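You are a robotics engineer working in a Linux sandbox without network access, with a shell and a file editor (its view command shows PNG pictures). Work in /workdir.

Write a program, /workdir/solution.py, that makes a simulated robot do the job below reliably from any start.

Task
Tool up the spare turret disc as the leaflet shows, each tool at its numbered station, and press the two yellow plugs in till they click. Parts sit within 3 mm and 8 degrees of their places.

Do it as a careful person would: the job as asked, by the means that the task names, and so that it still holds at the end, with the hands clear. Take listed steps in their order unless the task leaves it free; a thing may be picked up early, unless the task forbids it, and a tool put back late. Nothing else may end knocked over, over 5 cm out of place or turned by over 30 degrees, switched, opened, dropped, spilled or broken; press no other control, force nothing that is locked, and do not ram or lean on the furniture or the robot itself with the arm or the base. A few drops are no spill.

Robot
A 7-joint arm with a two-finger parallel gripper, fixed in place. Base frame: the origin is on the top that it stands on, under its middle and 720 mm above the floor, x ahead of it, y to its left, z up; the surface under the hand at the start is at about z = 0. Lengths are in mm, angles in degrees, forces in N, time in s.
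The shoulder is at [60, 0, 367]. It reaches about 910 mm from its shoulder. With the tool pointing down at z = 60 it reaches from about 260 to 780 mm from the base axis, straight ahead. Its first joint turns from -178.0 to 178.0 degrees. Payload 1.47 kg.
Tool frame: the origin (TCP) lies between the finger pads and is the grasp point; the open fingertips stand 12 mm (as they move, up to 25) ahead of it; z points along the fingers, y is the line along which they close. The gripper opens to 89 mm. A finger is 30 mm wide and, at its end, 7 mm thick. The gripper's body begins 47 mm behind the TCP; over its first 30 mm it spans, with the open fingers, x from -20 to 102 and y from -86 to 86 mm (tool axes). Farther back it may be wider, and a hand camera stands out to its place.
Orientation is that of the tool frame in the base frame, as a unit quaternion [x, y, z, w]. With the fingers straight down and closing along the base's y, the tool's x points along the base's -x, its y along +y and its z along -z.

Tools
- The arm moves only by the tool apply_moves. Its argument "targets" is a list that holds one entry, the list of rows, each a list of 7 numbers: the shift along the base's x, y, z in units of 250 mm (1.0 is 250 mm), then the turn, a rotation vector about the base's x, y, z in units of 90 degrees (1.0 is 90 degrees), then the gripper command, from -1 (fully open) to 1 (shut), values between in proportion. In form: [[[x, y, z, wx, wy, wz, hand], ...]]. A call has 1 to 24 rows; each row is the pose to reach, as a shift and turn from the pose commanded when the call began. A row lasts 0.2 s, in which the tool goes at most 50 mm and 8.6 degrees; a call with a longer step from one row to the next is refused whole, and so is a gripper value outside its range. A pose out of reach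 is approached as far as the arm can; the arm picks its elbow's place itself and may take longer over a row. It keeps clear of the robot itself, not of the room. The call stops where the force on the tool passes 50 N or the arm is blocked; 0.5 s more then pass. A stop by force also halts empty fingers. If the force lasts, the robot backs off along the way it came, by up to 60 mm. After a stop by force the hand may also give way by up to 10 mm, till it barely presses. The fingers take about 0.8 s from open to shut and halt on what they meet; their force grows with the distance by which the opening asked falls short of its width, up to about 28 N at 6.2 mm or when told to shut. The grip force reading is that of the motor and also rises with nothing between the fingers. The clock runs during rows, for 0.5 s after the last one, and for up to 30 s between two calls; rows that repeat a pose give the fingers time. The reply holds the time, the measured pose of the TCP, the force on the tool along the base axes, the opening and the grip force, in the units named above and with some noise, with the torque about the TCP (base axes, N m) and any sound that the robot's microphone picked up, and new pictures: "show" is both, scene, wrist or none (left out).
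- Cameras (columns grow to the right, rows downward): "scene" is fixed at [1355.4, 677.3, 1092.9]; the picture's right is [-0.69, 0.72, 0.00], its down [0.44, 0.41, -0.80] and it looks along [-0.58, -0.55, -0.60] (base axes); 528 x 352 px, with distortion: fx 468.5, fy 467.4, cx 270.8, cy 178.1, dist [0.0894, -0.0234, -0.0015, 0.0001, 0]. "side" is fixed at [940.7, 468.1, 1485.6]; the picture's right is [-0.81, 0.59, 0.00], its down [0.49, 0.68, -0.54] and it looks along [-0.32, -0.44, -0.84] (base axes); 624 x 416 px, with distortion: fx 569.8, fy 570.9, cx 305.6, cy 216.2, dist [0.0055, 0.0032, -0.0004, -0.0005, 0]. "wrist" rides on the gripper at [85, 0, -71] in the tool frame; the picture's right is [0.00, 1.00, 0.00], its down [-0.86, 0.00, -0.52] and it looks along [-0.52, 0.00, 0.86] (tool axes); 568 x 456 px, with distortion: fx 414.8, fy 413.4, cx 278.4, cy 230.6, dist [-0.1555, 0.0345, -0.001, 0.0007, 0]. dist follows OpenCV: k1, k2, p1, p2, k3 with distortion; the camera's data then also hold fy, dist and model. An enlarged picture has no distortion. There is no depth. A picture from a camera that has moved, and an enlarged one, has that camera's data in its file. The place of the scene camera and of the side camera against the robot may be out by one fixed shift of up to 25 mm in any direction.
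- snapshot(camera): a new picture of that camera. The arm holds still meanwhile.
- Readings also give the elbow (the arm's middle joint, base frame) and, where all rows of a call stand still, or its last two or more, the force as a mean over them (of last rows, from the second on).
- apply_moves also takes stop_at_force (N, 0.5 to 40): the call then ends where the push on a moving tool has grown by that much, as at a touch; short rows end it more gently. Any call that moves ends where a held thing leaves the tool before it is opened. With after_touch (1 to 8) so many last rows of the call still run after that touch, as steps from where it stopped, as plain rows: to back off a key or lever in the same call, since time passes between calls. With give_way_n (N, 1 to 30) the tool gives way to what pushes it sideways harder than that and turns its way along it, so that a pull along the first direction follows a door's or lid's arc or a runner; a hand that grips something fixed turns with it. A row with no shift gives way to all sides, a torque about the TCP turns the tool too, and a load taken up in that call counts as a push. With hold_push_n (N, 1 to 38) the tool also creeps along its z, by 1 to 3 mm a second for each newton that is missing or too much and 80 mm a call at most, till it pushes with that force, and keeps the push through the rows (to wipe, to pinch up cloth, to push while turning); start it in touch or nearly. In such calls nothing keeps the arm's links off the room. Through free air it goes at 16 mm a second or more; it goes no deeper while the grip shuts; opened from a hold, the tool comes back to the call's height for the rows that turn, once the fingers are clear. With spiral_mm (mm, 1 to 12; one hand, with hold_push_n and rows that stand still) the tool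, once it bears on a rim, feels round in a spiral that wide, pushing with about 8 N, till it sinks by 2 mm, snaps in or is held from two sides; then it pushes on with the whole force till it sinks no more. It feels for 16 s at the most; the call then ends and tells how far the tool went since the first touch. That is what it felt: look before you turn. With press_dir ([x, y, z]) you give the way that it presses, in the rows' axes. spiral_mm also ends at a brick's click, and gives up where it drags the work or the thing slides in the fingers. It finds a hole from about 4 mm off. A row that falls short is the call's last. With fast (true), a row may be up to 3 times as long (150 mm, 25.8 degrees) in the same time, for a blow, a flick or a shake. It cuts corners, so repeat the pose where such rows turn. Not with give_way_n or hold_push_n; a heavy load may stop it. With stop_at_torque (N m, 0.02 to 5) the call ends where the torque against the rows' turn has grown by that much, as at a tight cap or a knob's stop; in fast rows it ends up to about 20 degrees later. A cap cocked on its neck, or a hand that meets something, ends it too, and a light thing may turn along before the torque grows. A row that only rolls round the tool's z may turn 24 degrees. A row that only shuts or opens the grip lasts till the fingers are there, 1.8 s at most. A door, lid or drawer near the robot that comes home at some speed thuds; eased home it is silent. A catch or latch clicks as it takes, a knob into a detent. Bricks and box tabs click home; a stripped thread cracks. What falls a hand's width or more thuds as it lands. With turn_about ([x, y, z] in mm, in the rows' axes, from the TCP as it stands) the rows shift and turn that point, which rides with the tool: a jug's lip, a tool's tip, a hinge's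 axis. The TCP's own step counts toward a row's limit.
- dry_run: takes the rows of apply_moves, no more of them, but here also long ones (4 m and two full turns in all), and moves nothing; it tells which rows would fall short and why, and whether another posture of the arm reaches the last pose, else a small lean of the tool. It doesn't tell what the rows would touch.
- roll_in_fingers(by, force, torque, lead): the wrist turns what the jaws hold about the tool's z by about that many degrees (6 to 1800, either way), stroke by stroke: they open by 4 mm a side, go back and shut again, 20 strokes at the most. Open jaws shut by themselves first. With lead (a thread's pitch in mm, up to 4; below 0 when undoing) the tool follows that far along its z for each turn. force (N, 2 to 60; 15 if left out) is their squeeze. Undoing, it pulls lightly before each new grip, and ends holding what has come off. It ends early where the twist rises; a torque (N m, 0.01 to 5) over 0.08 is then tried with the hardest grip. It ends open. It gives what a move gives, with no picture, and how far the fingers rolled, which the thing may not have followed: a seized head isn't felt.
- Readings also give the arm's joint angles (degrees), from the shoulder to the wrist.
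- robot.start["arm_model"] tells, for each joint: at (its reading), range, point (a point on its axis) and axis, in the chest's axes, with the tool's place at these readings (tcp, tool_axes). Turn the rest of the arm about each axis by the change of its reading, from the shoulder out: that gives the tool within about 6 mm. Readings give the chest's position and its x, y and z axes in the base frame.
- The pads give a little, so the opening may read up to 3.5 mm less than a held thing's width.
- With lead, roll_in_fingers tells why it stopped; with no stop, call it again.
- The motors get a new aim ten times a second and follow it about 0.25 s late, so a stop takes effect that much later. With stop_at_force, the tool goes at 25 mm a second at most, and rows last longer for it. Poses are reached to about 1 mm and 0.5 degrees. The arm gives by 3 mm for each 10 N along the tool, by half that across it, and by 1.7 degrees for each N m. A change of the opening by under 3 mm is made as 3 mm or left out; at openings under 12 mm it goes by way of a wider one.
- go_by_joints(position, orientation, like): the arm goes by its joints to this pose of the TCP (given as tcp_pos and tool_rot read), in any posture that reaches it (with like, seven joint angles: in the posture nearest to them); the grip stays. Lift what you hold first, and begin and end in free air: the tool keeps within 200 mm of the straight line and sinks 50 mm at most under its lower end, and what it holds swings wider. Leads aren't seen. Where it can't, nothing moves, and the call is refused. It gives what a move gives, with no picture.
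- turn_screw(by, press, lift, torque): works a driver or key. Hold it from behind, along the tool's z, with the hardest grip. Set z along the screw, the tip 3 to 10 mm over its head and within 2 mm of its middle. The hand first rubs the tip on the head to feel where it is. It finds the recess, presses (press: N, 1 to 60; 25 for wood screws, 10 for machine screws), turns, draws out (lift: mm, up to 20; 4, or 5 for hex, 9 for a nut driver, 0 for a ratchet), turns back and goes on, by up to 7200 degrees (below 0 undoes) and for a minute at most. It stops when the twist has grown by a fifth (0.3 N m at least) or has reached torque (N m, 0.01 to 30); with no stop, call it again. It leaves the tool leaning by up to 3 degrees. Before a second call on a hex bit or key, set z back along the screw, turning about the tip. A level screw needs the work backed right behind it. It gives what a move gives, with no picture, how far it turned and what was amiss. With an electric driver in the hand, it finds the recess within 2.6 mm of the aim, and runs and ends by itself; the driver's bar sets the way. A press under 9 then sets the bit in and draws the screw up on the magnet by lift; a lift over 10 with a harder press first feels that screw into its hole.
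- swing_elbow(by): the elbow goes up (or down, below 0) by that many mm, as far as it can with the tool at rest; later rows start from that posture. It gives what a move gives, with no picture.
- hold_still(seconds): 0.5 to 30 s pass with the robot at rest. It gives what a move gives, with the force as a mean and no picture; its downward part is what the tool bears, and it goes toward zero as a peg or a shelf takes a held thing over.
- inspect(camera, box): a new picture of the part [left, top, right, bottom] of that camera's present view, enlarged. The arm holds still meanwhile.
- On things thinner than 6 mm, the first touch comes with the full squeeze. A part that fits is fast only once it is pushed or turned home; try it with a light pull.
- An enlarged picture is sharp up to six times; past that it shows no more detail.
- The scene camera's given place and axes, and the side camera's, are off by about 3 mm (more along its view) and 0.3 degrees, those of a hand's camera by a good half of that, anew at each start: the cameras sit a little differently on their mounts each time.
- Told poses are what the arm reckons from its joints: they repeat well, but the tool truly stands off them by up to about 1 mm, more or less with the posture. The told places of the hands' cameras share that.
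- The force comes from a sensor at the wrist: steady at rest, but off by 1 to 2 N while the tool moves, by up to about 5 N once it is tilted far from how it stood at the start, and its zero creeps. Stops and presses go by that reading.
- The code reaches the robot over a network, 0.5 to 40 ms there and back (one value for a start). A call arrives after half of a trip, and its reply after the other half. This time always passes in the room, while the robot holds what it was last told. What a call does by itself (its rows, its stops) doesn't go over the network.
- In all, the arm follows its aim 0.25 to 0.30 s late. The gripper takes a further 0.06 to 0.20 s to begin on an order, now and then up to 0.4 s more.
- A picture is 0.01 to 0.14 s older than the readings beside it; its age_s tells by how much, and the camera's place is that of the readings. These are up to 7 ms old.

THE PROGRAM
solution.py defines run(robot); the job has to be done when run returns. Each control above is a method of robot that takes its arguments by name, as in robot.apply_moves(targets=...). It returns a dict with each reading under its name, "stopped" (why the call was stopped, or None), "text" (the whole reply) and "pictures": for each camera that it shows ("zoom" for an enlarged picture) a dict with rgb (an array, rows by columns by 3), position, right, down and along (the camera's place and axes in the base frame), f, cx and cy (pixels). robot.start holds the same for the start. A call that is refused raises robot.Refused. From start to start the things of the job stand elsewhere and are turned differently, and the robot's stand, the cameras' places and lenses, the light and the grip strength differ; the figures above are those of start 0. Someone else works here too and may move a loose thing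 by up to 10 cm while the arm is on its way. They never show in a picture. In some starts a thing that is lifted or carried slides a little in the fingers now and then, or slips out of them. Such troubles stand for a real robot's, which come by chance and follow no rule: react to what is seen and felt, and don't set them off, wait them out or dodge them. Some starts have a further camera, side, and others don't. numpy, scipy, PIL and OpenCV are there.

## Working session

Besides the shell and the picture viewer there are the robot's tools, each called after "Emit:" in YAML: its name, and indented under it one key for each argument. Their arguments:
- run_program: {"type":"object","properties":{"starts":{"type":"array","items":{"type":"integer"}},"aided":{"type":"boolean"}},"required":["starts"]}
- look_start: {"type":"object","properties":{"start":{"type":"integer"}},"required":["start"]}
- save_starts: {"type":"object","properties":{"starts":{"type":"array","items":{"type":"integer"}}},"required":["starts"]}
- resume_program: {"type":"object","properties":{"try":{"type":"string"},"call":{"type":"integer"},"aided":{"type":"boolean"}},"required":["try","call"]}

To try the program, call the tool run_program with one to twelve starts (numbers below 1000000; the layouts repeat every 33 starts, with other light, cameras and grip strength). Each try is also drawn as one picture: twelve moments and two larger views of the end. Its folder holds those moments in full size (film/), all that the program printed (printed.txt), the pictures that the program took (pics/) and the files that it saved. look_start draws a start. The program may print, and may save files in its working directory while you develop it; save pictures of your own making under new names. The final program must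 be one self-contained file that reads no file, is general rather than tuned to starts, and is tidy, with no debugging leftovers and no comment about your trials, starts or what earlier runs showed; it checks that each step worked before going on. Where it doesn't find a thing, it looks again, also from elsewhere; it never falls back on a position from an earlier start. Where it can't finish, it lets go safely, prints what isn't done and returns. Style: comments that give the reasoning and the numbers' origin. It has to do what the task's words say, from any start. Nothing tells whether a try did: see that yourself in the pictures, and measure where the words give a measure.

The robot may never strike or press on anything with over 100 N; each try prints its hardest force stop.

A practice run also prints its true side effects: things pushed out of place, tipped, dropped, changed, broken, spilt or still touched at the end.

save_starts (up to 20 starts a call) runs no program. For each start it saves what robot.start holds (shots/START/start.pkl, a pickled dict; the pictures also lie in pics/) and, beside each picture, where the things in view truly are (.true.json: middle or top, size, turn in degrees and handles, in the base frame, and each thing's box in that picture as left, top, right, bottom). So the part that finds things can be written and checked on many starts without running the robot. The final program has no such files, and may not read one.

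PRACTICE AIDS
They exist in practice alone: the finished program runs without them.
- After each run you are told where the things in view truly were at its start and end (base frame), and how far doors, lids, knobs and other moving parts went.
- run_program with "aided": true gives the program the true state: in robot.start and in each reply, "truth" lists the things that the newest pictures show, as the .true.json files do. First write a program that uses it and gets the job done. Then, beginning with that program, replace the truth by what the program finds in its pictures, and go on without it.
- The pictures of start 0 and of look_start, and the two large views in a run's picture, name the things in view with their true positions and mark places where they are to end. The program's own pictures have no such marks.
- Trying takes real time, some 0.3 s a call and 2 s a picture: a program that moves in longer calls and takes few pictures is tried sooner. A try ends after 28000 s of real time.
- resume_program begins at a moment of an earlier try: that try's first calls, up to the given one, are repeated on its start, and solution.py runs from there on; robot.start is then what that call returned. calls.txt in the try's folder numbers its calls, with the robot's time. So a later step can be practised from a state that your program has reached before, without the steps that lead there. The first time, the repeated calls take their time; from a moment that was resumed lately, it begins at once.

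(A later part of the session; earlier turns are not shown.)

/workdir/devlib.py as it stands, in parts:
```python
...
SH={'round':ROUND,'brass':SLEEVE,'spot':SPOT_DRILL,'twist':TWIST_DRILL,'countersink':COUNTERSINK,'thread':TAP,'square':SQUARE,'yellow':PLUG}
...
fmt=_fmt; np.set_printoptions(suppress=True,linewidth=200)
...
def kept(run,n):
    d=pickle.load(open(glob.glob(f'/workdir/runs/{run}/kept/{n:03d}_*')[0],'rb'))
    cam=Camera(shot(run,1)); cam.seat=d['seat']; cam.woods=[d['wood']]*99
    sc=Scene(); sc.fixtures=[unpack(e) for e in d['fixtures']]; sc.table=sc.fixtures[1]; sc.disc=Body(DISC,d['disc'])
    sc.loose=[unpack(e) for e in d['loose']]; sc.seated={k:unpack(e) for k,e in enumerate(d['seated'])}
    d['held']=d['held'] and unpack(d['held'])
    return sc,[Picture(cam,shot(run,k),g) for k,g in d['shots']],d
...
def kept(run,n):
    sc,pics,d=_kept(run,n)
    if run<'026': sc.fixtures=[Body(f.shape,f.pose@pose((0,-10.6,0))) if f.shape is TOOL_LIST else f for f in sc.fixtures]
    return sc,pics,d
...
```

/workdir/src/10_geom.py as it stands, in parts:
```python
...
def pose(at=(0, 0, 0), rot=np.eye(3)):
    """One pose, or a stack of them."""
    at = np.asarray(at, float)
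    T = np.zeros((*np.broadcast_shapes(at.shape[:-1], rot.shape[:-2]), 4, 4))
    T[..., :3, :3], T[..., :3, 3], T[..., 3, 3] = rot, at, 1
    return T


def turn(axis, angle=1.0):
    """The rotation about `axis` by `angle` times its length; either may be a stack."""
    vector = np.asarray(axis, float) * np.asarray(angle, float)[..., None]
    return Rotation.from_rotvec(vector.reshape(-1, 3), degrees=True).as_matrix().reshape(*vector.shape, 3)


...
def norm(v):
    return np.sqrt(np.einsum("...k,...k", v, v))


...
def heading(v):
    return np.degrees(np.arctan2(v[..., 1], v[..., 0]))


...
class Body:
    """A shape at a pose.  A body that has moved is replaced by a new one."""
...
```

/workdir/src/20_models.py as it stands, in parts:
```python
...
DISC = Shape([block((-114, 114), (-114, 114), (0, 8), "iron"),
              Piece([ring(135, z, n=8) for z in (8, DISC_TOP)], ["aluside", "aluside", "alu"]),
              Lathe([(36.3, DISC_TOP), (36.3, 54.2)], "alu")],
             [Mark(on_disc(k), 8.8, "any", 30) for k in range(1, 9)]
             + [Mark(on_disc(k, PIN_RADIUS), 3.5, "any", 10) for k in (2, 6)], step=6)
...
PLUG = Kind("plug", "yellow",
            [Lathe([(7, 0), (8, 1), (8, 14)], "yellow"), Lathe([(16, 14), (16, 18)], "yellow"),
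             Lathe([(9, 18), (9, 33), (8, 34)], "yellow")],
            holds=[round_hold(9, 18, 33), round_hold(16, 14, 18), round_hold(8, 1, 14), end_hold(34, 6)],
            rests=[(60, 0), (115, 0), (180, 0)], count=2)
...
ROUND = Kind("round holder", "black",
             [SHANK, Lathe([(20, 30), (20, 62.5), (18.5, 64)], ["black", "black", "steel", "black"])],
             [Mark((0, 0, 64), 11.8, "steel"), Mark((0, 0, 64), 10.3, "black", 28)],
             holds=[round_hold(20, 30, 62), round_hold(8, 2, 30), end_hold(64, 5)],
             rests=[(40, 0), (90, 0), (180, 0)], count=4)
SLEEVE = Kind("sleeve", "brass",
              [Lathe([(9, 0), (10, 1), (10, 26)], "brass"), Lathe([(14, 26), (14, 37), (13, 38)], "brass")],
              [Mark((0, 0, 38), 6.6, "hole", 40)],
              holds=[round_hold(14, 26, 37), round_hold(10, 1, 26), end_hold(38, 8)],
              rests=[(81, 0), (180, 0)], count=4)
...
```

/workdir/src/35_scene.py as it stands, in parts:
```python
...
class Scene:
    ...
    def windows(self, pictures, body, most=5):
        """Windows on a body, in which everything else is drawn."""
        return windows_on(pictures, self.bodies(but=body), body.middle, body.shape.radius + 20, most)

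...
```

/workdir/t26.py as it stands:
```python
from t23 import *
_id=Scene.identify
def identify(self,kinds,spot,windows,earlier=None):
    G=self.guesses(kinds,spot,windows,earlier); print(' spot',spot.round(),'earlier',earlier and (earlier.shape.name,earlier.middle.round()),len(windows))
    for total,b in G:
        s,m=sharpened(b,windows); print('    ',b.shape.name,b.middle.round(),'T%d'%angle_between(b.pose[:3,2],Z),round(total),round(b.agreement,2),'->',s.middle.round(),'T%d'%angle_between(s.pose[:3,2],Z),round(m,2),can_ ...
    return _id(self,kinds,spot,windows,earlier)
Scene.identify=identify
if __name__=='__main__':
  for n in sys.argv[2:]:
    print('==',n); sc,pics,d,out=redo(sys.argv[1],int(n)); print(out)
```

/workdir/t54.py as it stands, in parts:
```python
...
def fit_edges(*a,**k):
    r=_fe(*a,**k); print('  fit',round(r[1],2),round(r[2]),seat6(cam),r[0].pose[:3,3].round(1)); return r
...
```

```bash
cd /workdir && cat src/40_arm.py
```

```text
# ------------------------------------------------------------------- the arm

OPEN = 89.0
# Paces are shares of the longest row, 50 mm or 8.6 degrees in 0.2 s.  Near things the hand goes at 12 mm/s,
# for a stop takes effect 0.25 s late.  Elsewhere rows are kept just short enough not to be refused.
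SLOW = 0.048
BRISK = 0.86


def hand_rot(yaw, pitch=0.0):
    """Fingers down with the camera's side toward `yaw`; `pitch` swings the fingers toward that side."""
    return turn(Z, yaw) @ turn(Y, -pitch) @ np.diag([1.0, -1.0, -1.0])


class Kinematics:
    """Forward and inverse kinematics of the told arm model, for many postures at once."""

    def __init__(self, start):
        model = start["arm_model"]
        chest = pose(start["chest position"], np.transpose(start["chest axes"]))
        self.zero = np.array(model["at"])
        self.points = place(chest, model["point"])
        self.axes = unit(np.array(model["axis"]) @ chest[:3, :3].T)
        self.tool = chest @ pose(model["tcp"], Rotation.from_matrix(np.transpose(model["tool_axes"])).as_matrix())
        self.shoulder = self.points[0]
        # Well inside the joints' ranges; the elbow stays bent (it is straight at 23 degrees), the
        # upper arm leans back only a little, and the hand stays off the forearm.
        self.low = np.array([-170, -55, -90, 40, -140, -65, -163])
        self.high = np.array([170, 100, 90, 173, 140, 135, 163])

    def links(self, joints):
        """How each link has moved from the model's posture: one pose for each posture and joint."""
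        turns = np.radians(joints - self.zero)[..., None] * self.axes
        T = np.zeros((*joints.shape, 4, 4))
        T[..., :3, :3] = Rotation.from_rotvec(turns.reshape(-1, 3)).as_matrix().reshape(*joints.shape, 3, 3)
        T[..., :3, 3] = self.points - (T[..., :3, :3] @ self.points[..., None])[..., 0]
        T[..., 3, 3] = 1
        for k in range(1, 7):
            T[:, k] = T[:, k - 1] @ T[:, k]
        return T

    def forward(self, joints):
        return self.links(joints)[:, -1] @ self.tool

    def forearm(self, joints):
        """Points along the middle of the arm, from the elbow over the wrist to the flange."""
        links = self.links(joints)
        elbow, wrist, flange = (place(links[:, k], self.points[k]) for k in (3, 5, 6))
        return np.concatenate([np.linspace(elbow, wrist, 8, axis=1), np.linspace(wrist, flange, 3, axis=1)], axis=1)

    def plain_posture(self, tools):
        """A first guess: the arm in one upright plane, elbow up, the last joint making the turn."""
        out = heading(tools[:, :3, 3] - 200 * tools[:, :3, 2] - self.shoulder)
        untilted = Rotation.from_matrix(tools[:, :3, :3] @ hand_rot(0)).as_quat()
        yaw = 2 * np.degrees(np.arctan2(untilted[:, 2], untilted[:, 3]))
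        joints = np.tile([0.0, 15, 0, 110, 0, 50, 0], (len(tools), 1))
        joints[:, 0], joints[:, 6] = out, wrap(out - yaw)
        return joints

    def solve(self, tools, guess=None):
        """Postures for a stack of tool poses, and which of them are true and within the limits."""
        joints = self.plain_posture(tools) if guess is None else np.broadcast_to(guess, (len(tools), 7)).copy()
        lever = 250.0  # mm that weigh as much as a radian
        for step in range(24):
            links = self.links(joints)
            now = links[:, -1] @ self.tool
            miss = np.hstack([(tools - now)[:, :3, 3] / lever,
                              np.radians(rotation_vector(tools[:, :3, :3] @ np.swapaxes(now[:, :3, :3], 1, 2)))])
            axes = (links[..., :3, :3] @ self.axes[..., None])[..., 0]
            points = (links[..., :3, :3] @ self.points[..., None])[..., 0] + links[..., :3, 3]
            J = np.concatenate([np.cross(axes, now[:, None, :3, 3] - points) / lever, axes], axis=2)
            # The spare freedom goes to keeping the two twisting joints near their middles.
            ease = -np.radians(joints) * [0, 0, 0.5, 0, 0.25, 0, 0] * (step < 16)
            rest = miss - (ease[:, None] @ J)[:, 0]
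            damping = np.eye(6) * (0.02 if step < 8 else 0.001)
            change = ease + (J @ np.linalg.solve(np.swapaxes(J, 1, 2) @ J + damping, rest[..., None]))[..., 0]
            joints += np.degrees(change) / np.maximum(1, abs(change).max(1, keepdims=True) / 0.5)
            joints[:, 3] = np.maximum(joints[:, 3], 30)
        return joints, (norm(miss) < 0.004) & ((joints > self.low) & (joints < self.high)).all(1)


class Trouble(Exception):
    """A step did not work out; the job goes on from what is then seen."""

    def __init__(self, what, fell_at=None):
        super().__init__(what)
        self.fell_at = fell_at


class Arm:
    """The robot's controls in terms of poses, with its newest readings."""

    def __init__(self, robot):
        self.robot, self.kinematics = robot, Kinematics(robot.start)
        self.camera = Camera(robot.start["pictures"]["wrist"])
        self.opening = OPEN  # the gap last asked for
        self.held = None  # the part between the fingers, as a body in the tool frame
        self.clicks = 0
        self._note(robot.start)

    def _note(self, reply):
        self.tool = pose(reply["tcp_pos"], Rotation.from_quat(reply["tool_rot"]).as_matrix())
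        self.joints, self.gap = np.array(reply["joint angles"]), reply["finger_gap"]
        self.stopped = reply["stopped"]
        self.clicks += bool(re.search("heard:.*(snap|click)", reply["text"]))

    def _rows(self, shifts, turns, **options):
        rows = np.column_stack([shifts / 250, turns / 90, np.full(len(shifts), 1 - 2 * self.opening / OPEN)])
        try:
            self._note(self.robot.apply_moves(targets=[rows.tolist()], **options))
        except self.robot.Refused as refusal:
            raise Trouble(f"a move was refused ({refusal})") from refusal
        if self.held and (self.gap < 8 or "left the tool" in str(self.stopped)):
            lost, self.held = self.held, None
            raise Trouble(f"the {lost.shape.name} slipped out of the fingers", place(self.tool, lost.middle))

    def follow(self, poses, pace=BRISK, **options):
        """Goes through these poses on straight lines, in rows of that share of the longest allowed."""
        way = np.concatenate([self.tool[None], poses.reshape(-1, 4, 4)])
        rots = Rotation.from_matrix(way[:, :3, :3])
        turns = np.degrees((rots[1:] * rots[:-1].inv()).magnitude())
        steps = np.maximum(norm(np.diff(way[:, :3, 3], axis=0)) / 50, turns / 8.6) / pace
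        gone = np.concatenate([[0], np.cumsum(steps + 1e-6)])
        stops = np.linspace(0, gone[-1], int(gone[-1]) + 2)[1:]
        stops = np.append(stops, [gone[-1]] * (not options))  # a row more lets the arm catch up
        places = np.column_stack([np.interp(stops, gone, along) for along in way[:, :3, 3].T])
        rows = pose(places, Slerp(gone, rots)(stops).as_matrix())
        for some in in_lots(rows, 20):
            self._rows((some - self.tool)[:, :3, 3], rotation_vector(some[:, :3, :3] @ self.tool[:3, :3].T), **options)
            if self.stopped:
                break

    def sink(self, by, force):
        """Goes straight down, slowly, but no farther than till it pushes with that force."""
        self.follow(raised(self.tool, -by), pace=SLOW, stop_at_force=force)

    def rise(self, by):
        self.follow(raised(self.tool, by), pace=0.3)

    def push(self, force, **options):
        """Pushes straight down with that force for 1.6 s."""
        self._rows(np.zeros((8, 3)), np.zeros((8, 3)), hold_push_n=force, press_dir=[0, 0, -1], **options)

    def wiggle(self, angle):
        """Twists the held part to and fro, bearing down on it and giving way sideways, and tells whether it sank.

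        The arm is the spring: 3.5 mm make 12 N.
        """
        height, axis = self.tool[2, 3], (self.tool @ self.held.pose - self.tool)[:3, 3] * [1, 1, 0]
        twists = angle * np.array([0, 0.5, 1, 0.5, 0, -0.5, -1, -0.5, 0, 0])
        self._rows(np.outer(np.linspace(2, 3.5, 10), -Z), np.outer(twists, Z), give_way_n=1.5, turn_about=axis.tolist())
        note("wiggle", angle, height - self.tool[2, 3]) #dev
        sank = self.tool[2, 3] < height - 2
        if not sank:
            self.rise(3.5)
        return sank

    def is_in_hole(self):
        """Whether the held part, lifted off whatever it rests on, is stopped on both sides.

        It is moved along the line in which the fingers close, for it can't swing that way.
        """
        self.rise(3.5)
        start, aside, stops = self.tool, unit(self.tool[:3, 1] * [1, 1, 0]), []
        for way in (5, -5):
            self.follow(pose(way * aside) @ start, pace=0.025, stop_at_force=3)
            stops.append(self.stopped)
            note("feel", (self.tool - start)[:3, 3] @ aside, bool(self.stopped)) #dev
        self.follow(start)
        self.sink(3.5, 4)
        return all(stops)

    def set_gap(self, gap):
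        self.opening = gap
        self._rows(np.zeros((1, 3)), np.zeros((1, 3)))

    def look(self):
        return Picture(self.camera, self.robot.snapshot(camera="wrist")["pictures"]["wrist"], self.gap)

    def foot(self):
        """The height of the held part's foot."""
        return (self.tool @ self.held.pose)[2, 3]

    def grip_left(self):
        """How far the held part can slide down before it leaves the fingers."""
        tips = place(self.tool, grid((-15, 15), [0], [finger_tip(self.gap)]))
        return max(place(self.tool @ self.held.pose, self.held.shape.corners)[:, 2].max() - tips[:, 2].min(), 1)

    def sag(self):
        """The room kept under the held part beyond the usual 25 mm: a drill can slide by 40 mm and still be held."""
        return np.clip(self.grip_left() - 20, 0, 25)

    def is_at(self, tool):
        return norm((tool - self.tool)[:3, 3]) < 5 and norm(rotation_vector(tool[:3, :3] @ self.tool[:3, :3].T)) < 3

    def _go_by_joints(self, tool, joints):
        """Rows let the elbow drift aside; this move also brings it back."""
        try:
            self._note(self.robot.go_by_joints(position=tool[:3, 3].tolist(), like=joints.tolist(),
                                               orientation=Rotation.from_matrix(tool[:3, :3]).as_quat().tolist()))
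        except self.robot.Refused:
            note("refused", joints) #dev
            return False
        return True

    def travel(self, tool, joints, space):
        """Goes to a pose the way that the joints would, lifted as far as it takes to pass over everything.

        The arm cuts corners, so rising, crossing and sinking are calls of their own.
        """
        postures = np.linspace(self.joints, joints, 48)
        way = self.kinematics.forward(postures)
        way[0], way[-1] = self.tool, tool
        needs = [space.lift_to_cross(way, postures, hand_shape(round(gap)).shell)
                 for gap in (self.gap, max(self.opening, self.gap))]
        if self.held:
            needs.append(space.lift_to_cross(way, postures, place(self.held.pose, self.held.shape.shell)) + self.sag())
        need = cv2.dilate(np.max(needs, axis=0, initial=0), np.ones((5, 1))).ravel()
        way = raised(way, np.minimum(np.maximum.accumulate(need), np.maximum.accumulate(need[::-1])[::-1]))
        if way[0, 2, 3] > self.tool[2, 3] + 3:
            self.follow(way[0])
        drifted = abs(self.joints[2]) > 25 and not self.held and need.max() < 10
        if not (drifted and self._go_by_joints(tool, joints)):
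            self.follow(way[1:])
        if not (self.is_at(way[-1]) or self.is_at(tool)):
            raise Trouble(f"the arm did not get there ({self.stopped})")
        if self.tool[2, 3] > tool[2, 3] + 5:
            self.follow(tool)
```

```bash
cd /workdir && sed -n 1,24p runs/040_start115/moves.txt | cut -c1-220; cat > t56.py <<'E'
from devlib import *
run=sys.argv[1]
sc,pics,d=kept(run,1); cam=pics[0].camera
true=Body(DISC,pose(np.array([float(v) for v in sys.argv[2:4]]+[0]),turn(Z,float(sys.argv[4]))))
rows=[]
for f in sorted(glob.glob(f'runs/{run}/kept/*')):
    n=int(os.path.basename(f)[:3]); s,P,d=kept(run,n)
    if d['tag'] in('held','after','final','survey','search'):
      for p,(k,g) in zip(P,d['shots']):
        W=s.windows([p],s.disc)
        if not W: continue
        b,m,c=fit_edges(s.disc,W,(4,4,0.01,0,0,.01),(10,8,6,4,3,2,2))
        if c>80: print(n,d['tag'],k,fmt(b.pose[:3,3]-true.pose[:3,3]),round(m,2),round(c),'eye',fmt(p.eye),'yaw',round(heading(-p.hand.pose[:3,0])),fmt(d['joints']) if p is P[-1] else '')
E
python3 t56.py 040_start115 200 -280 90
```

```text
  1    2.3 8 [0.0 0.0 100.0] [0.0 0.0 0.0]  -> [459.4, 53.2, 382.3] [0.1, -0.1, -0.2] 88.8 [82 -34 -59 121 -30 80 -146]
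  2    6.5 joints [-90 -38 -0 125 0 78 -0] [-87 -38 -2 124 -1 78 2] [-0.2 -0.4 0.2] 
  4    8.6 8 [238.0 98.9 -0.2] [-0.2 0.1 45.3]  -> [298.3, -236.7, 509.2] [0.0, 0.2, -0.3] 88.8 [-68 -40 14 124 12 80 -12]
  6   10.8 8 [98.1 236.8 0.2] [0.2 0.0 44.7]  -> [396.1, -0.3, 509.1] [0.2, -0.2, -0.4] 88.8 [-46 -45 26 123 24 85 -24]
  8   13.3 joints [45 -38 -0 125 0 78 -0] [45 -38 0 124 -0 78 0] [-0.4 0.6 -0.1] 
 10   15.3 7 [121.5 189.2 -51.9] [9.7 -8.7 4.8]  -> [420.0, 427.3, 457.2] [-0.1, -0.1, -0.5] 88.8 [46 -5 4 112 0 46 -0]
 12   17.6 8 [164.7 -236.3 0.2] [0.1 -0.3 -29.6]  -> [584.0, 190.1, 457.7] [0.1, 0.1, -0.5] 88.8 [30 -6 -10 112 -1 45 0]
 14   19.9 8 [25.9 -287.0 -0.3] [-0.1 0.2 -30.3]  -> [609.9, -96.7, 457.7] [0.2, 0.0, -0.3] 88.8 [14 -6 -23 112 -3 45 3]
 16   22.9 8 [-122.1 -262.1 -0.3] [-0.3 0.1 -29.8]  -> [488.7, -357.8, 457.1] [0.4, -0.2, -0.3] 88.8 [3 -7 -41 112 -8 46 5]
 18   25.1 joints [-70 -5 -0 112 0 45 -0] [-70 -6 0 112 -0 45 0] [0.6 0.6 -0.5] 
 20   28.0 8 [-288.4 -25.8 0.5] [-0.0 -0.2 -30.2]  -> [-37.3, -550.7, 457.9] [0.3, 0.0, 0.1] 88.8 [-82 -5 -18 112 -2 46 2]
 22   30.2 8 [-261.5 123.1 -0.5] [-0.1 0.4 -29.9]  -> [-298.7, -427.1, 457.5] [0.3, -0.1, -0.2] 88.8 [-99 -7 -29 113 -5 45 4]
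 24   31.6 joints [-135 -38 -0 125 0 78 -0] [-131 -38 -3 125 -2 78 2] [0.6 0.0 -0.5] 
 26   38.1 13 [378.1 -38.1 -258.9] [5.8 -14.6 -47.6]  -> [201.2, -275.8, 249.8] [0.3, 0.0, -0.1] 88.8 [-116 -40 51 153 35 60 91]
 28   40.6 joints [-63 -26 -0 155 0 51 -0] [-62 -26 -0 155 -0 51 0] [0.4 0.4 -0.3] 
 30   44.8 18 [-0.4 -0.4 0.3] [0.1 -0.1 120.0]  -> [201.1, -276.7, 250.5] [0.1, -0.1, -0.2] 88.8 [-40 -28 -23 154 -13 52 -109]
 32   77.7 11 [349.6 8.5 -81.2] [-0.1 -0.0 -24.2]  -> [550.8, -267.8, 169.0] [0.1, -0.3, -0.2] 88.8 [-23 28 -6 107 4 45 -64]
 34   81.3 15 [-16.4 -53.1 0.3] [0.3 -0.0 -99.9]  -> [533.9, -321.2, 169.0] [0.3, -0.1, -0.4] 88.8 [-13 33 -24 102 18 48 22]
 36   85.1 6 [-16.7 33.3 -25.1] [0.1 0.1 36.2]  -> [517.5, -287.4, 143.8] [0.3, -0.4, -0.2] 35.6 [-16 29 -17 111 13 42 -10]
 38   86.3 1 [-0.5 -0.9 -14.9] [-0.3 -0.3 -0.4] {'stop_at_force': 7} -> [517.1, -288.6, 129.1] [-0.1, -0.3, -0.4] 35.6 [-16 31 -17 112 13 39 -10]
 39   89.4 2 [-0.1 0.3 -65.2] [0.0 0.1 0.3] {'stop_at_force': 7} -> [516.4, -288.4, 64.3] [0.0, -0.1, -0.3] 35.6 [-19 39 -14 111 16 32 -12]
 40   90.5 1 [0.0 0.0 0.0] [0.0 0.0 0.0]  -> [516.5, -288.5, 64.5] [0.0, -0.4, 0.2] 17.9 [-19 39 -14 111 16 32 -12]
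 41   91.9 4 [0.0 0.0 35.0] [-0.0 -0.0 -0.0]  -> [517.2, -288.5, 99.5] [-0.1, -0.2, -0.4] 17.9 [-18 34 -15 112 15 36 -11]
 42   92.8 2 [0.0 0.0 8.1] [-0.0 0.0 -0.0]  -> [516.8, -288.3, 106.9] [0.1, -0.2, -0.2] 17.9 [-17 34 -16 112 14 37 -11]
1 survey 1 [1.7 -0.2 -0.0] 0.78 310 eye [59.3 -401.6 602.3] yaw 90 
1 survey 2 [3.7 1.9 -0.0] 0.71 263 eye [344.6 -282.6 602.3] yaw 135 
1 survey 3 [1.6 4.8 -0.0] 0.55 180 eye [461.8 -0.4 601.8] yaw -180 
1 survey 8 [1.0 -0.2 -0.0] 0.67 173 eye [521.6 -385.0 562.6] yaw 140 
1 survey 9 [3.1 0.8 -0.0] 0.62 195 eye [266.3 -563.8 562.3] yaw 110 
1 survey 10 [2.4 -1.2 -0.0] 0.62 101 eye [-45.6 -592.9 563.0] yaw 80 
1 survey 12 [3.3 -0.2 -0.0] 0.76 205 eye [-223.2 -282.9 602.0] yaw 45 
1 survey 13 [2.7 3.3 -0.0] 0.58 198 eye [114.3 -271.0 322.6] yaw -3 
1 survey 14 [0.5 1.2 -0.0] 0.46 151 eye [240.9 -353.1 322.5] yaw 117 
1 survey 15 [0.2 3.0 -0.0] 0.37 129 eye [249.0 -204.5 323.7] yaw -123 [-40 -28 -23 154 -13 52 -109]
4 held 19 [-0.2 1.4 -0.0] 0.39 103 eye [158.5 -424.4 194.7] yaw 105 [-36 5 -40 154 9 23 -9]
5 held 20 [0.2 1.4 -0.0] 0.4 96 eye [157.6 -425.2 180.3] yaw 105 [-37 9 -37 154 17 19 -15]
6 held 21 [-0.3 1.4 -0.0] 0.42 105 eye [157.8 -426.2 185.3] yaw 105 [-36 8 -38 154 15 21 -13]
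7 held 22 [0.1 1.4 -0.0] 0.38 94 eye [158.2 -426.4 179.7] yaw 105 [-37 9 -37 153 18 20 -15]
8 after 23 [1.2 2.0 -0.0] 0.37 97 eye [158.2 -422.1 204.3] yaw 105 [-73 1 -4 154 0 26 -3]
11 held 27 [-1.3 0.7 -0.0] 0.37 83 eye [324.5 -275.7 194.1] yaw 135 [-49 -4 3 165 0 20 -1]
13 after 29 [0.6 0.3 -0.0] 0.4 89 eye [323.2 -273.3 206.0] yaw 135 [-48 -8 2 165 1 24 -2]
27 held 48 [2.3 -0.3 -0.0] 0.25 80 eye [350.1 -427.7 172.4] yaw 135 [-63 31 9 104 -10 83 -5]
32 held 54 [-0.5 2.1 -0.0] 0.39 129 eye [199.6 -455.7 215.7] yaw 90 [-38 8 -30 144 8 30 15]
33 held 55 [-0.3 2.6 -0.0] 0.41 119 eye [198.5 -456.6 193.9] yaw 90 [-40 12 -28 144 13 26 12]
34 after 56 [-0.6 2.1 -0.0] 0.44 139 eye [198.3 -456.1 226.4] yaw 90 [-37 6 -32 144 6 31 16]
50 search 77 [0.9 0.3 -0.0] 0.72 195 eye [138.1 -393.8 602.7] yaw 101 
50 search 78 [2.4 2.7 -0.0] 0.59 175 eye [396.3 -220.8 601.3] yaw 147 
50 search 79 [-0.4 3.2 -0.0] 0.63 132 eye [453.1 78.8 602.7] yaw -169 
50 search 84 [0.4 0.0 0.0] 0.59 83 eye [588.5 -287.1 562.2] yaw 152 
50 search 85 [1.9 1.4 -0.0] 0.51 138 eye [373.3 -513.2 562.6] yaw 121 
50 search 86 [2.8 -0.4 -0.0] 0.66 132 eye [74.9 -600.2 563.0] yaw 91 
50 search 88 [2.6 0.1 -0.0] 0.72 179 eye [-160.9 -333.3 602.3] yaw 56 [-120 -38 -2 125 -2 78 2]
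52 search 91 [1.6 -0.3 -0.0] 0.68 200 eye [10.0 -398.5 602.2] yaw 83 
52 search 92 [3.6 1.6 -0.0] 0.73 175 eye [307.1 -317.0 603.0] yaw 128 
52 search 93 [1.8 3.7 -0.0] 0.57 155 eye [457.8 -49.2 602.8] yaw 173 
52 search 98 [0.5 -0.1 -0.0] 0.54 123 eye [469.3 -440.2 562.6] yaw 133 
52 search 99 [3.0 0.7 -0.0] 0.56 140 eye [194.0 -585.9 562.9] yaw 103 
52 search 102 [3.5 -0.3 -0.0] 0.72 137 eye [-256.1 -245.1 602.3] yaw 38 [-138 -38 -3 125 -2 78 2]
61 held 114 [0.8 2.9 -0.0] 0.36 82 eye [225.1 -462.8 215.6] yaw 105 [-51 11 -19 131 6 54 1]
62 held 115 [0.5 3.2 -0.0] 0.39 94 eye [225.9 -464.9 197.6] yaw 105 [-52 14 -18 131 7 51 -0]
70 search 129 [4.3 -0.6 -0.0] 0.81 209 eye [90.7 -399.8 602.6] yaw 94 
70 search 130 [4.2 2.2 -0.0] 0.58 164 eye [365.3 -261.5 603.1] yaw 140 
70 search 131 [-0.9 1.5 -0.0] 0.68 162 eye [460.7 31.0 602.2] yaw -176 
70 search 136 [1.0 0.7 -0.0] 0.67 126 eye [548.0 -350.2 562.9] yaw 144 
70 search 137 [2.8 0.9 -0.0] 0.57 134 eye [307.8 -547.0 562.7] yaw 114 
70 search 138 [2.7 -0.9 -0.0] 0.66 104 eye [0.5 -597.6 562.8] yaw 84 
70 search 140 [3.0 -0.7 -0.0] 0.74 159 eye [-201.5 -303.6 603.2] yaw 49 [-127 -38 -3 124 -2 78 2]
77 search 153 [4.0 -0.7 -0.0] 0.74 190 eye [-37.7 -388.0 602.6] yaw 76 
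77 search 154 [4.6 0.9 -0.0] 0.82 183 eye [265.2 -345.8 602.2] yaw 120 
77 search 155 [3.6 4.1 -0.0] 0.44 131 eye [449.2 -97.5 602.7] yaw 166 
77 search 160 [1.2 0.5 -0.0] 0.62 167 eye [412.2 -487.3 561.9] yaw 126 
77 search 161 [3.1 -0.2 -0.0] 0.65 125 eye [121.5 -597.8 562.6] yaw 96 
77 search 164 [2.4 -1.1 -0.0] 0.7 128 eye [-284.5 -204.7 602.5] yaw 31 [-144 -38 -3 124 -2 78 2]
91 after 188 [0.1 2.5 -0.0] 0.39 88 eye [351.3 -341.9 259.3] yaw 135 [-67 -6 16 150 4 36 -8]
93 search 191 [1.4 -0.5 -0.0] 0.66 188 eye [41.6 -400.7 602.4] yaw 87 
93 search 192 [2.2 1.6 -0.0] 0.68 179 eye [330.5 -297.8 602.5] yaw 132 
93 search 193 [1.5 3.6 -0.0] 0.53 137 eye [460.8 -18.8 602.1] yaw 177 
93 search 198 [0.7 0.2 -0.0] 0.64 133 eye [501.1 -408.0 563.2] yaw 137 
93 search 199 [3.0 0.7 -0.0] 0.58 145 eye [237.8 -574.0 562.6] yaw 107 
93 search 202 [2.5 -0.6 -0.0] 0.74 149 eye [-237.1 -269.5 602.4] yaw 42 [-134 -38 -3 124 -2 78 2]
108 held 225 [1.7 3.1 -0.0] 0.41 103 eye [226.2 -462.2 248.7] yaw 105 [-88 4 18 136 -1 46 6]
109 after 226 [2.0 3.1 -0.0] 0.45 110 eye [226.3 -462.8 270.9] yaw 105 [-91 2 22 135 1 50 5]
112 held 230 [0.8 2.7 -0.0] 0.48 116 eye [350.4 -340.5 287.9] yaw 135 [-78 -12 28 148 8 42 -12]
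113 held 231 [0.4 2.7 -0.0] 0.39 83 eye [353.8 -340.1 248.3] yaw 135 [-78 -5 29 150 4 35 -7]
114 after 232 [0.6 2.6 -0.0] 0.43 97 eye [352.1 -342.4 271.3] yaw 135 [-77 -8 26 148 6 40 -11]
120 final 239 [1.2 3.2 -0.0] 0.52 83 eye [113.4 -273.6 362.8] yaw -3 
122 search 244 [2.5 -0.2 -0.0] 0.7 178 eye [121.7 -396.9 602.4] yaw 99 
122 search 245 [3.0 2.5 -0.0] 0.53 146 eye [383.7 -236.6 602.3] yaw 144 
122 search 246 [1.6 4.8 -0.0] 0.56 123 eye [457.6 61.0 602.4] yaw -171 
122 search 251 [0.7 0.3 -0.0] 0.63 100 eye [573.2 -311.5 563.1] yaw 149 
122 search 252 [2.2 1.0 -0.0] 0.47 129 eye [348.2 -526.7 562.1] yaw 119 
122 search 253 [2.3 -0.6 -0.0] 0.61 102 eye [46.8 -601.1 563.1] yaw 89 
122 search 255 [2.6 -0.5 -0.0] 0.72 161 eye [-177.4 -322.6 603.1] yaw 54 [-122 -38 -2 125 -2 78 2]
124 search 258 [1.8 -0.3 -0.0] 0.7 195 eye [-8.0 -395.2 602.7] yaw 80 
124 search 259 [3.0 1.4 -0.0] 0.68 154 eye [291.4 -328.0 602.1] yaw 125 
124 search 260 [1.9 3.6 -0.0] 0.52 150 eye [455.5 -69.0 602.0] yaw 170 
124 search 265 [1.0 0.4 -0.0] 0.54 133 eye [448.5 -459.2 561.9] yaw 130 
124 search 266 [2.9 0.3 -0.0] 0.63 132 eye [167.1 -591.2 562.2] yaw 100 
124 search 269 [3.0 -1.2 -0.0] 0.69 130 eye [-267.6 -230.5 602.8] yaw 35 [-140 -38 -3 125 -2 78 2]
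```

```bash
cd /workdir && cat > t57.py <<'E'
# per close picture: where the part shows against where it truly is, in the camera's axes (mm at the part)
from devlib import *
run=sys.argv[1]; rows=[]
for f in sorted(glob.glob(f'runs/{run}/kept/*close*')):
    n=int(os.path.basename(f)[:3]); s,P,d=kept(run,n)
    th=[t for t in d['truth'] if t['name'].split()[0] in SH and norm(np.array(t['centre'])-d['about'])<15 and t['tilt'] in(0,180)]
    if not th: continue
    t=th[0]; S=SH[t['name'].split()[0]]
    if S not in (ROUND,SLEEVE,PLUG): continue
    Q=turn(X,t['tilt']); B=Body(S,pose(t['centre']-Q@S.middle,Q)); s.loose=[b for b in s.loose if norm(b.middle-B.middle)>20]
    out=[]
    for p in P:
        W=s.windows([p],B)
        if not W: continue
        sp=np.zeros((6,6)); sp[:3,:2]=4*p.pose[:3,:2]
        b,m,c=fit_edges(B,W,sp,(12,10,8,6,4,3,2,2)); e=b.middle-B.middle
        out.append('cam%s base%s yaw%4d m%.2f'%(fmt((e@p.pose[:3,:3])[:2]),fmt(e),heading(-p.hand.pose[:3,0]),m))
    print(n,S.name[:6],np.int_(B.middle),*out,sep=' | ')
E
python3 t57.py 040_start115 | head -24; python3 t57.py 040_start124 | head -12
```

```text
2 | plug | [ 518 -290   39] | cam[-2.2 -2.6] base[0.7 3.1 -1.4] yaw-147 m0.75 | cam[-0.0 -0.2] base[0.1 -0.1 -0.1] yaw 112 m0.70
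9 | plug | [ 584 -290   39] | cam[-2.6 -2.2] base[0.8 3.1 -1.2] yaw-156 m0.73 | cam[0.3 -0.1] base[-0.3 -0.1 -0.1] yaw 102 m0.62
30 | round  | [ 549 -104   32] | cam[-1.4 0.3] base[0.5 1.3 0.1] yaw 149 m0.46 | cam[-2.1 -3.2] base[-1.0 3.3 -1.6] yaw-110 m0.72
35 | round  | [ 714 -268   32] | cam[0.2 3.3] base[-2.4 1.6 -1.6] yaw 142 m0.47 | cam[2.4 -0.2] base[-2.2 1.0 -0.1] yaw  61 m0.40
40 | round  | [ 380 -455   32] | cam[1.4 -0.4] base[-1.3 0.6 -0.2] yaw  50 m0.38 | cam[-2.2 -1.2] base[2.0 1.4 -0.6] yaw 150 m0.48
41 | round  | [396 -88  32] | cam[-1.4 1.2] base[0.3 1.7 0.6] yaw 133 m0.65 | cam[-2.4 -2.0] base[-0.9 2.8 -1.0] yaw-127 m0.75
49 | round  | [ 290 -280   52] | cam[0.1 -0.1] base[-0.0 -0.1 -0.1] yaw 123 m0.59 | cam[0.9 -0.2] base[-0.7 0.5 -0.1] yaw  43 m0.60
51 | round  | [ 380 -455   32] | cam[-1.9 -0.5] base[1.8 0.7 -0.3] yaw 126 m0.46 | cam[1.8 -0.7] base[-1.4 1.4 -0.4] yaw  26 m0.45
53 | round  | [ 380 -455   32] | cam[-1.3 -0.2] base[1.3 0.2 -0.1] yaw 104 m0.47 | cam[-1.9 -2.9] base[1.5 2.8 -1.5] yaw-155 m0.57
58 | sleeve | [ -98 -482   19] | cam[-2.2 -1.0] base[2.3 -0.7 -0.5] yaw  94 m0.48 | cam[1.5 -0.6] base[-0.4 1.5 -0.3] yaw  -6 m0.47
59 | sleeve | [ 209 -141   19] | cam[-1.6 0.1] base[1.1 1.1 0.1] yaw 132 m0.64 | cam[-2.4 -0.8] base[0.0 2.5 -0.6] yaw-167 m0.67
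64 | sleeve | [-185 -374   19] | cam[-1.4 -0.3] base[1.4 -0.3 -0.1] yaw  87 m0.60 | cam[1.7 -0.1] base[0.3 1.7 -0.1] yaw -12 m0.49
65 | sleeve | [ -98 -482   19] | cam[0.4 0.6] base[0.3 0.6 0.3] yaw  20 m0.42 | cam[-3.3 -2.2] base[3.8 0.1 -1.1] yaw 120 m0.61
66 | sleeve | [-185 -374   19] | cam[-2.4 0.3] base[2.3 -0.6 0.2] yaw  69 m0.56 | cam[2.6 -0.3] base[1.1 2.3 -0.1] yaw -30 m0.62
67 | sleeve | [ -98 -482   19] | cam[1.6 -0.1] base[0.3 1.6 -0.0] yaw -12 m0.52 | cam[-2.7 -0.8] base[2.7 -0.8 -0.4] yaw  87 m0.54
68 | sleeve | [-185 -374   19] | cam[-2.6 -0.0] base[2.4 -1.0 -0.0] yaw  67 m0.53 | cam[2.8 -0.4] base[1.1 2.6 -0.2] yaw -31 m0.61
69 | sleeve | [ -98 -482   19] | cam[1.2 0.3] base[0.2 1.2 0.1] yaw   0 m0.50 | cam[-3.0 -1.3] base[3.2 -0.6 -0.7] yaw  99 m0.52
71 | sleeve | [-185 -374   19] | cam[-2.2 -0.1] base[2.1 -0.6 -0.1] yaw  75 m0.57 | cam[2.3 -0.4] base[0.7 2.2 -0.2] yaw -24 m0.59
72 | sleeve | [ -98 -482   19] | cam[1.3 -0.1] base[-0.2 1.3 -0.1] yaw   5 m0.47 | cam[-2.9 -1.4] base[3.1 -0.4 -0.7] yaw 105 m0.56
73 | sleeve | [-185 -374   19] | cam[-2.5 -0.4] base[2.4 -0.8 -0.2] yaw  78 m0.58 | cam[2.4 -0.6] base[0.4 2.4 -0.3] yaw -21 m0.59
74 | sleeve | [ -98 -482   19] | cam[0.9 0.3] base[0.1 0.9 0.2] yaw  13 m0.40 | cam[-2.9 -2.0] base[3.3 -0.4 -1.0] yaw 113 m0.54
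75 | sleeve | [-185 -374   19] | cam[-2.3 -0.2] base[2.1 -0.8 -0.1] yaw  73 m0.53 | cam[2.4 -0.5] base[0.7 2.4 -0.2] yaw -27 m0.61
76 | sleeve | [ -98 -482   19] | cam[1.0 0.0] base[-0.1 1.0 -0.0] yaw   5 m0.46 | cam[-3.0 -1.4] base[3.2 -0.4 -0.7] yaw 105 m0.54
78 | sleeve | [-185 -374   19] | cam[-2.5 -0.3] base[2.3 -0.9 -0.2] yaw  75 m0.56 | cam[2.2 -0.4] base[0.6 2.1 -0.2] yaw -24 m0.62
2 | plug | [642 303  39] | cam[-0.1 -2.1] base[-1.3 1.3 -1.1] yaw -47 m0.76 | cam[-0.8 -2.1] base[-0.9 1.8 1.0] yaw -87 m0.76
7 | plug | [689 349  39] | cam[-2.3 -0.6] base[-1.2 2.0 0.3] yaw-137 m0.74 | cam[-2.4 0.5] base[-1.4 2.0 0.1] yaw-156 m0.68
22 | round  | [384 331  32] | cam[-1.2 0.8] base[-1.1 0.8 0.4] yaw-155 m0.80 | cam[-0.9 -1.3] base[-1.4 0.5 -0.7] yaw -55 m0.80
27 | round  | [561 414  32] | cam[-1.4 -1.5] base[-1.7 0.8 -0.8] yaw -72 m0.74 | cam[-1.0 1.0] base[-1.0 0.9 0.5] yaw-173 m0.76
32 | round  | [596 564  32] | cam[-2.2 0.6] base[-1.6 1.6 -0.3] yaw-146 m0.73 | cam[2.3 1.1] base[-2.4 0.7 0.8] yaw  93 m0.64
37 | round  | [474 148  52] | cam[-1.4 0.7] base[-0.8 1.2 0.4] yaw-169 m0.77 | cam[-0.6 -1.6] base[-1.0 1.1 -0.8] yaw -69 m0.75
38 | round  | [740 311  32] | cam[-2.8 -1.1] base[-1.5 2.6 0.6] yaw-131 m0.71 | cam[-2.4 0.4] base[-1.6 1.9 0.1] yaw-150 m0.91
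43 | round  | [347  22  52] | cam[-0.6 0.8] base[-0.9 0.2 0.4] yaw-152 m0.75 | cam[0.5 0.8] base[-0.7 0.1 0.6] yaw 127 m0.73
44 | sleeve | [  79 -161   19] | cam[-0.2 0.3] base[-0.1 0.3 0.2] yaw 141 m0.70 | cam[0.0 0.8] base[0.1 0.6 0.6] yaw  81 m0.80
49 | sleeve | [474  21  77] | cam[-0.9 0.7] base[-0.1 1.1 0.3] yaw 155 m0.67 | cam[-0.7 -1.4] base[-0.4 1.3 -0.7] yaw-104 m0.62
50 | sleeve | [ 301 -187   19] | cam[-0.7 0.1] base[-0.0 0.7 0.0] yaw 178 m0.74 | cam[0.5 0.3] base[-0.5 0.4 0.2] yaw  77 m0.59
55 | sleeve | [346 149  77] | cam[-0.6 0.1] base[-0.4 0.4 0.1] yaw-144 m0.68 | cam[0.1 0.6] base[-0.3 0.2 0.4] yaw 136 m0.70
```

```bash
cd /workdir; python3 t26.py 040_start115 64 40 2>&1 | cut -c1-170 | head -50
```

```text
== 64
 spot [-182. -374.   19.] earlier ('sleeve', array([-182., -374.,   19.])) 2
     sleeve [-184. -372.   19.] T0 1485 0.87 -> [-184. -374.   19.] T0 0.29 True [725, 760]
 spot [ -91. -287.   44.] earlier ('spot drill', array([ -91., -287.,   44.])) 2
     countersink [ -87. -276.   76.] T4 239 0.48 -> [ -87. -275.   76.] T4 0.39 True [244, 0]
     countersink [ -85. -284.   74.] T16 227 0.65 -> [ -85. -282.   75.] T15 0.18 True [239, 0]
     spot drill [ -91. -286.   45.] T3 255 0.62 -> [ -92. -287.   45.] T0 0.41 True [260, 0]
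     spot drill [ -90. -287.   44.] T4 226 0.69 -> [ -91. -286.   44.] T3 0.45 True [266, 0]
     spot drill [ -90. -288.   45.] T0 256 0.65 -> [ -92. -288.   45.] T0 0.43 True [257, 0]
 spot [-182. -374.] earlier None 2
     sleeve [-184. -373.   19.] T0 1275 0.87 -> [-184. -374.   19.] T0 0.3 True [655, 621]
 spot [ -98. -474.] earlier None 2
     sleeve [ -94. -482.   19.] T178 1123 0.76 -> [ -94. -481.   20.] T174 0.18 True [527, 675]
     sleeve [ -98. -482.   19.] T1 1340 0.89 -> [ -98. -481.   19.] T0 0.33 True [631, 717]
     sleeve [ -97. -481.   19.] T0 1327 0.87 -> [ -98. -481.   19.] T0 0.32 True [574, 754]
['MISSING sleeve [-185 -374   19] T0']
== 40
 spot [ 379. -453.   32.] earlier ('round holder', array([ 379., -453.,   32.])) 2
     round holder [ 381. -459.   29.] T38 1969 0.5 -> [ 381. -455.   30.] T33 0.11 False [1098, 1017]
     round holder [ 381. -454.   32.] T2 2344 0.65 -> [ 380. -454.   32.] T0 0.17 True [1053, 1318]
 spot [ 375. -449.] earlier None 2
     round holder [ 378. -460.   29.] T37 1832 0.49 -> [ 377. -460.   29.] T36 0.17 False [1061, 911]
     round holder [ 382. -455.   32.] T0 2226 0.66 -> [ 381. -453.   32.] T0 0.22 True [963, 1270]
 spot [ 279. -361.] earlier None 2
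     countersink [ 287. -376.   61.] T108 161 0.09 -> [ 289. -376.   60.] T108 0.08 True [81, 100]
     spot drill [ 288. -371.   55.] T90 169 0.13 -> [ 287. -371.   55.] T90 0.12 True [102, 78]
     spot drill [ 293. -367.   56.] T89 192 0.16 -> [ 291. -367.   56.] T85 0.13 True [97, 108]
 spot [ 279. -361.] earlier None 2
     countersink [ 287. -376.   61.] T108 161 0.09 -> [ 289. -376.   60.] T108 0.08 True [81, 100]
     spot drill [ 288. -371.   55.] T90 169 0.13 -> [ 287. -371.   55.] T90 0.12 True [102, 78]
     spot drill [ 293. -367.   56.] T89 192 0.16 -> [ 291. -367.   56.] T85 0.13 True [97, 108]
 spot [ 379. -453.] earlier None 2
     countersink [ 380. -459.   44.] T6 682 0.42 -> [ 381. -458.   44.] T5 0.13 True [402, 303]
 spot [ 375. -433.] earlier None 2
     countersink [ 380. -451.   44.] T11 626 0.38 -> [ 378. -450.   44.] T10 0.14 True [324, 335]
 spot [ 287. -549.] earlier None 2
 spot [ 319. -369.] earlier None 2
     countersink [ 319. -357.   57.] T87 214 0.17 -> [ 319. -358.   57.] T87 0.11 False [190, 42]
     countersink [ 315. -356.   56.] T89 232 0.19 -> [ 317. -357.   55.] T89 0.1 False [195, 59]
     spot drill [ 304. -360.   57.] T93 199 0.21 -> [ 307. -359.   56.] T95 0.11 False [112, 103]
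     spot drill [ 309. -357.   55.] T88 211 0.21 -> [ 311. -356.   54.] T88 0.11 True [150, 75]
 spot [ 279. -389.] earlier None 2
     countersink [ 276. -378.   59.] T84 136 0.08 -> [ 279. -381.   60.] T87 0.09 True [8, 137]
     countersink [ 282. -380.   66.] T97 155 0.1 -> [ 285. -382.   66.] T100 0.07 True [47, 128]
     spot drill [ 278. -378.   51.] T84 143 0.14 -> [ 279. -376.   51.] T82 0.08 True [28, 129]
     spot drill [ 289. -382.   69.] T113 148 0.14 -> [ 291. -384.   67.] T116 0.14 True [110, 56]
     spot drill [ 273. -383.   50.] T95 137 0.13 -> [ 272. -378.   51.] T92 0.13 True [54, 97]
     spot drill [ 295. -379.   68.] T71 153 0.14 -> [ 296. -379.   66.] T65 0.21 False [110, 62]
['MISSING round holder [ 380 -455   32] T0']
```

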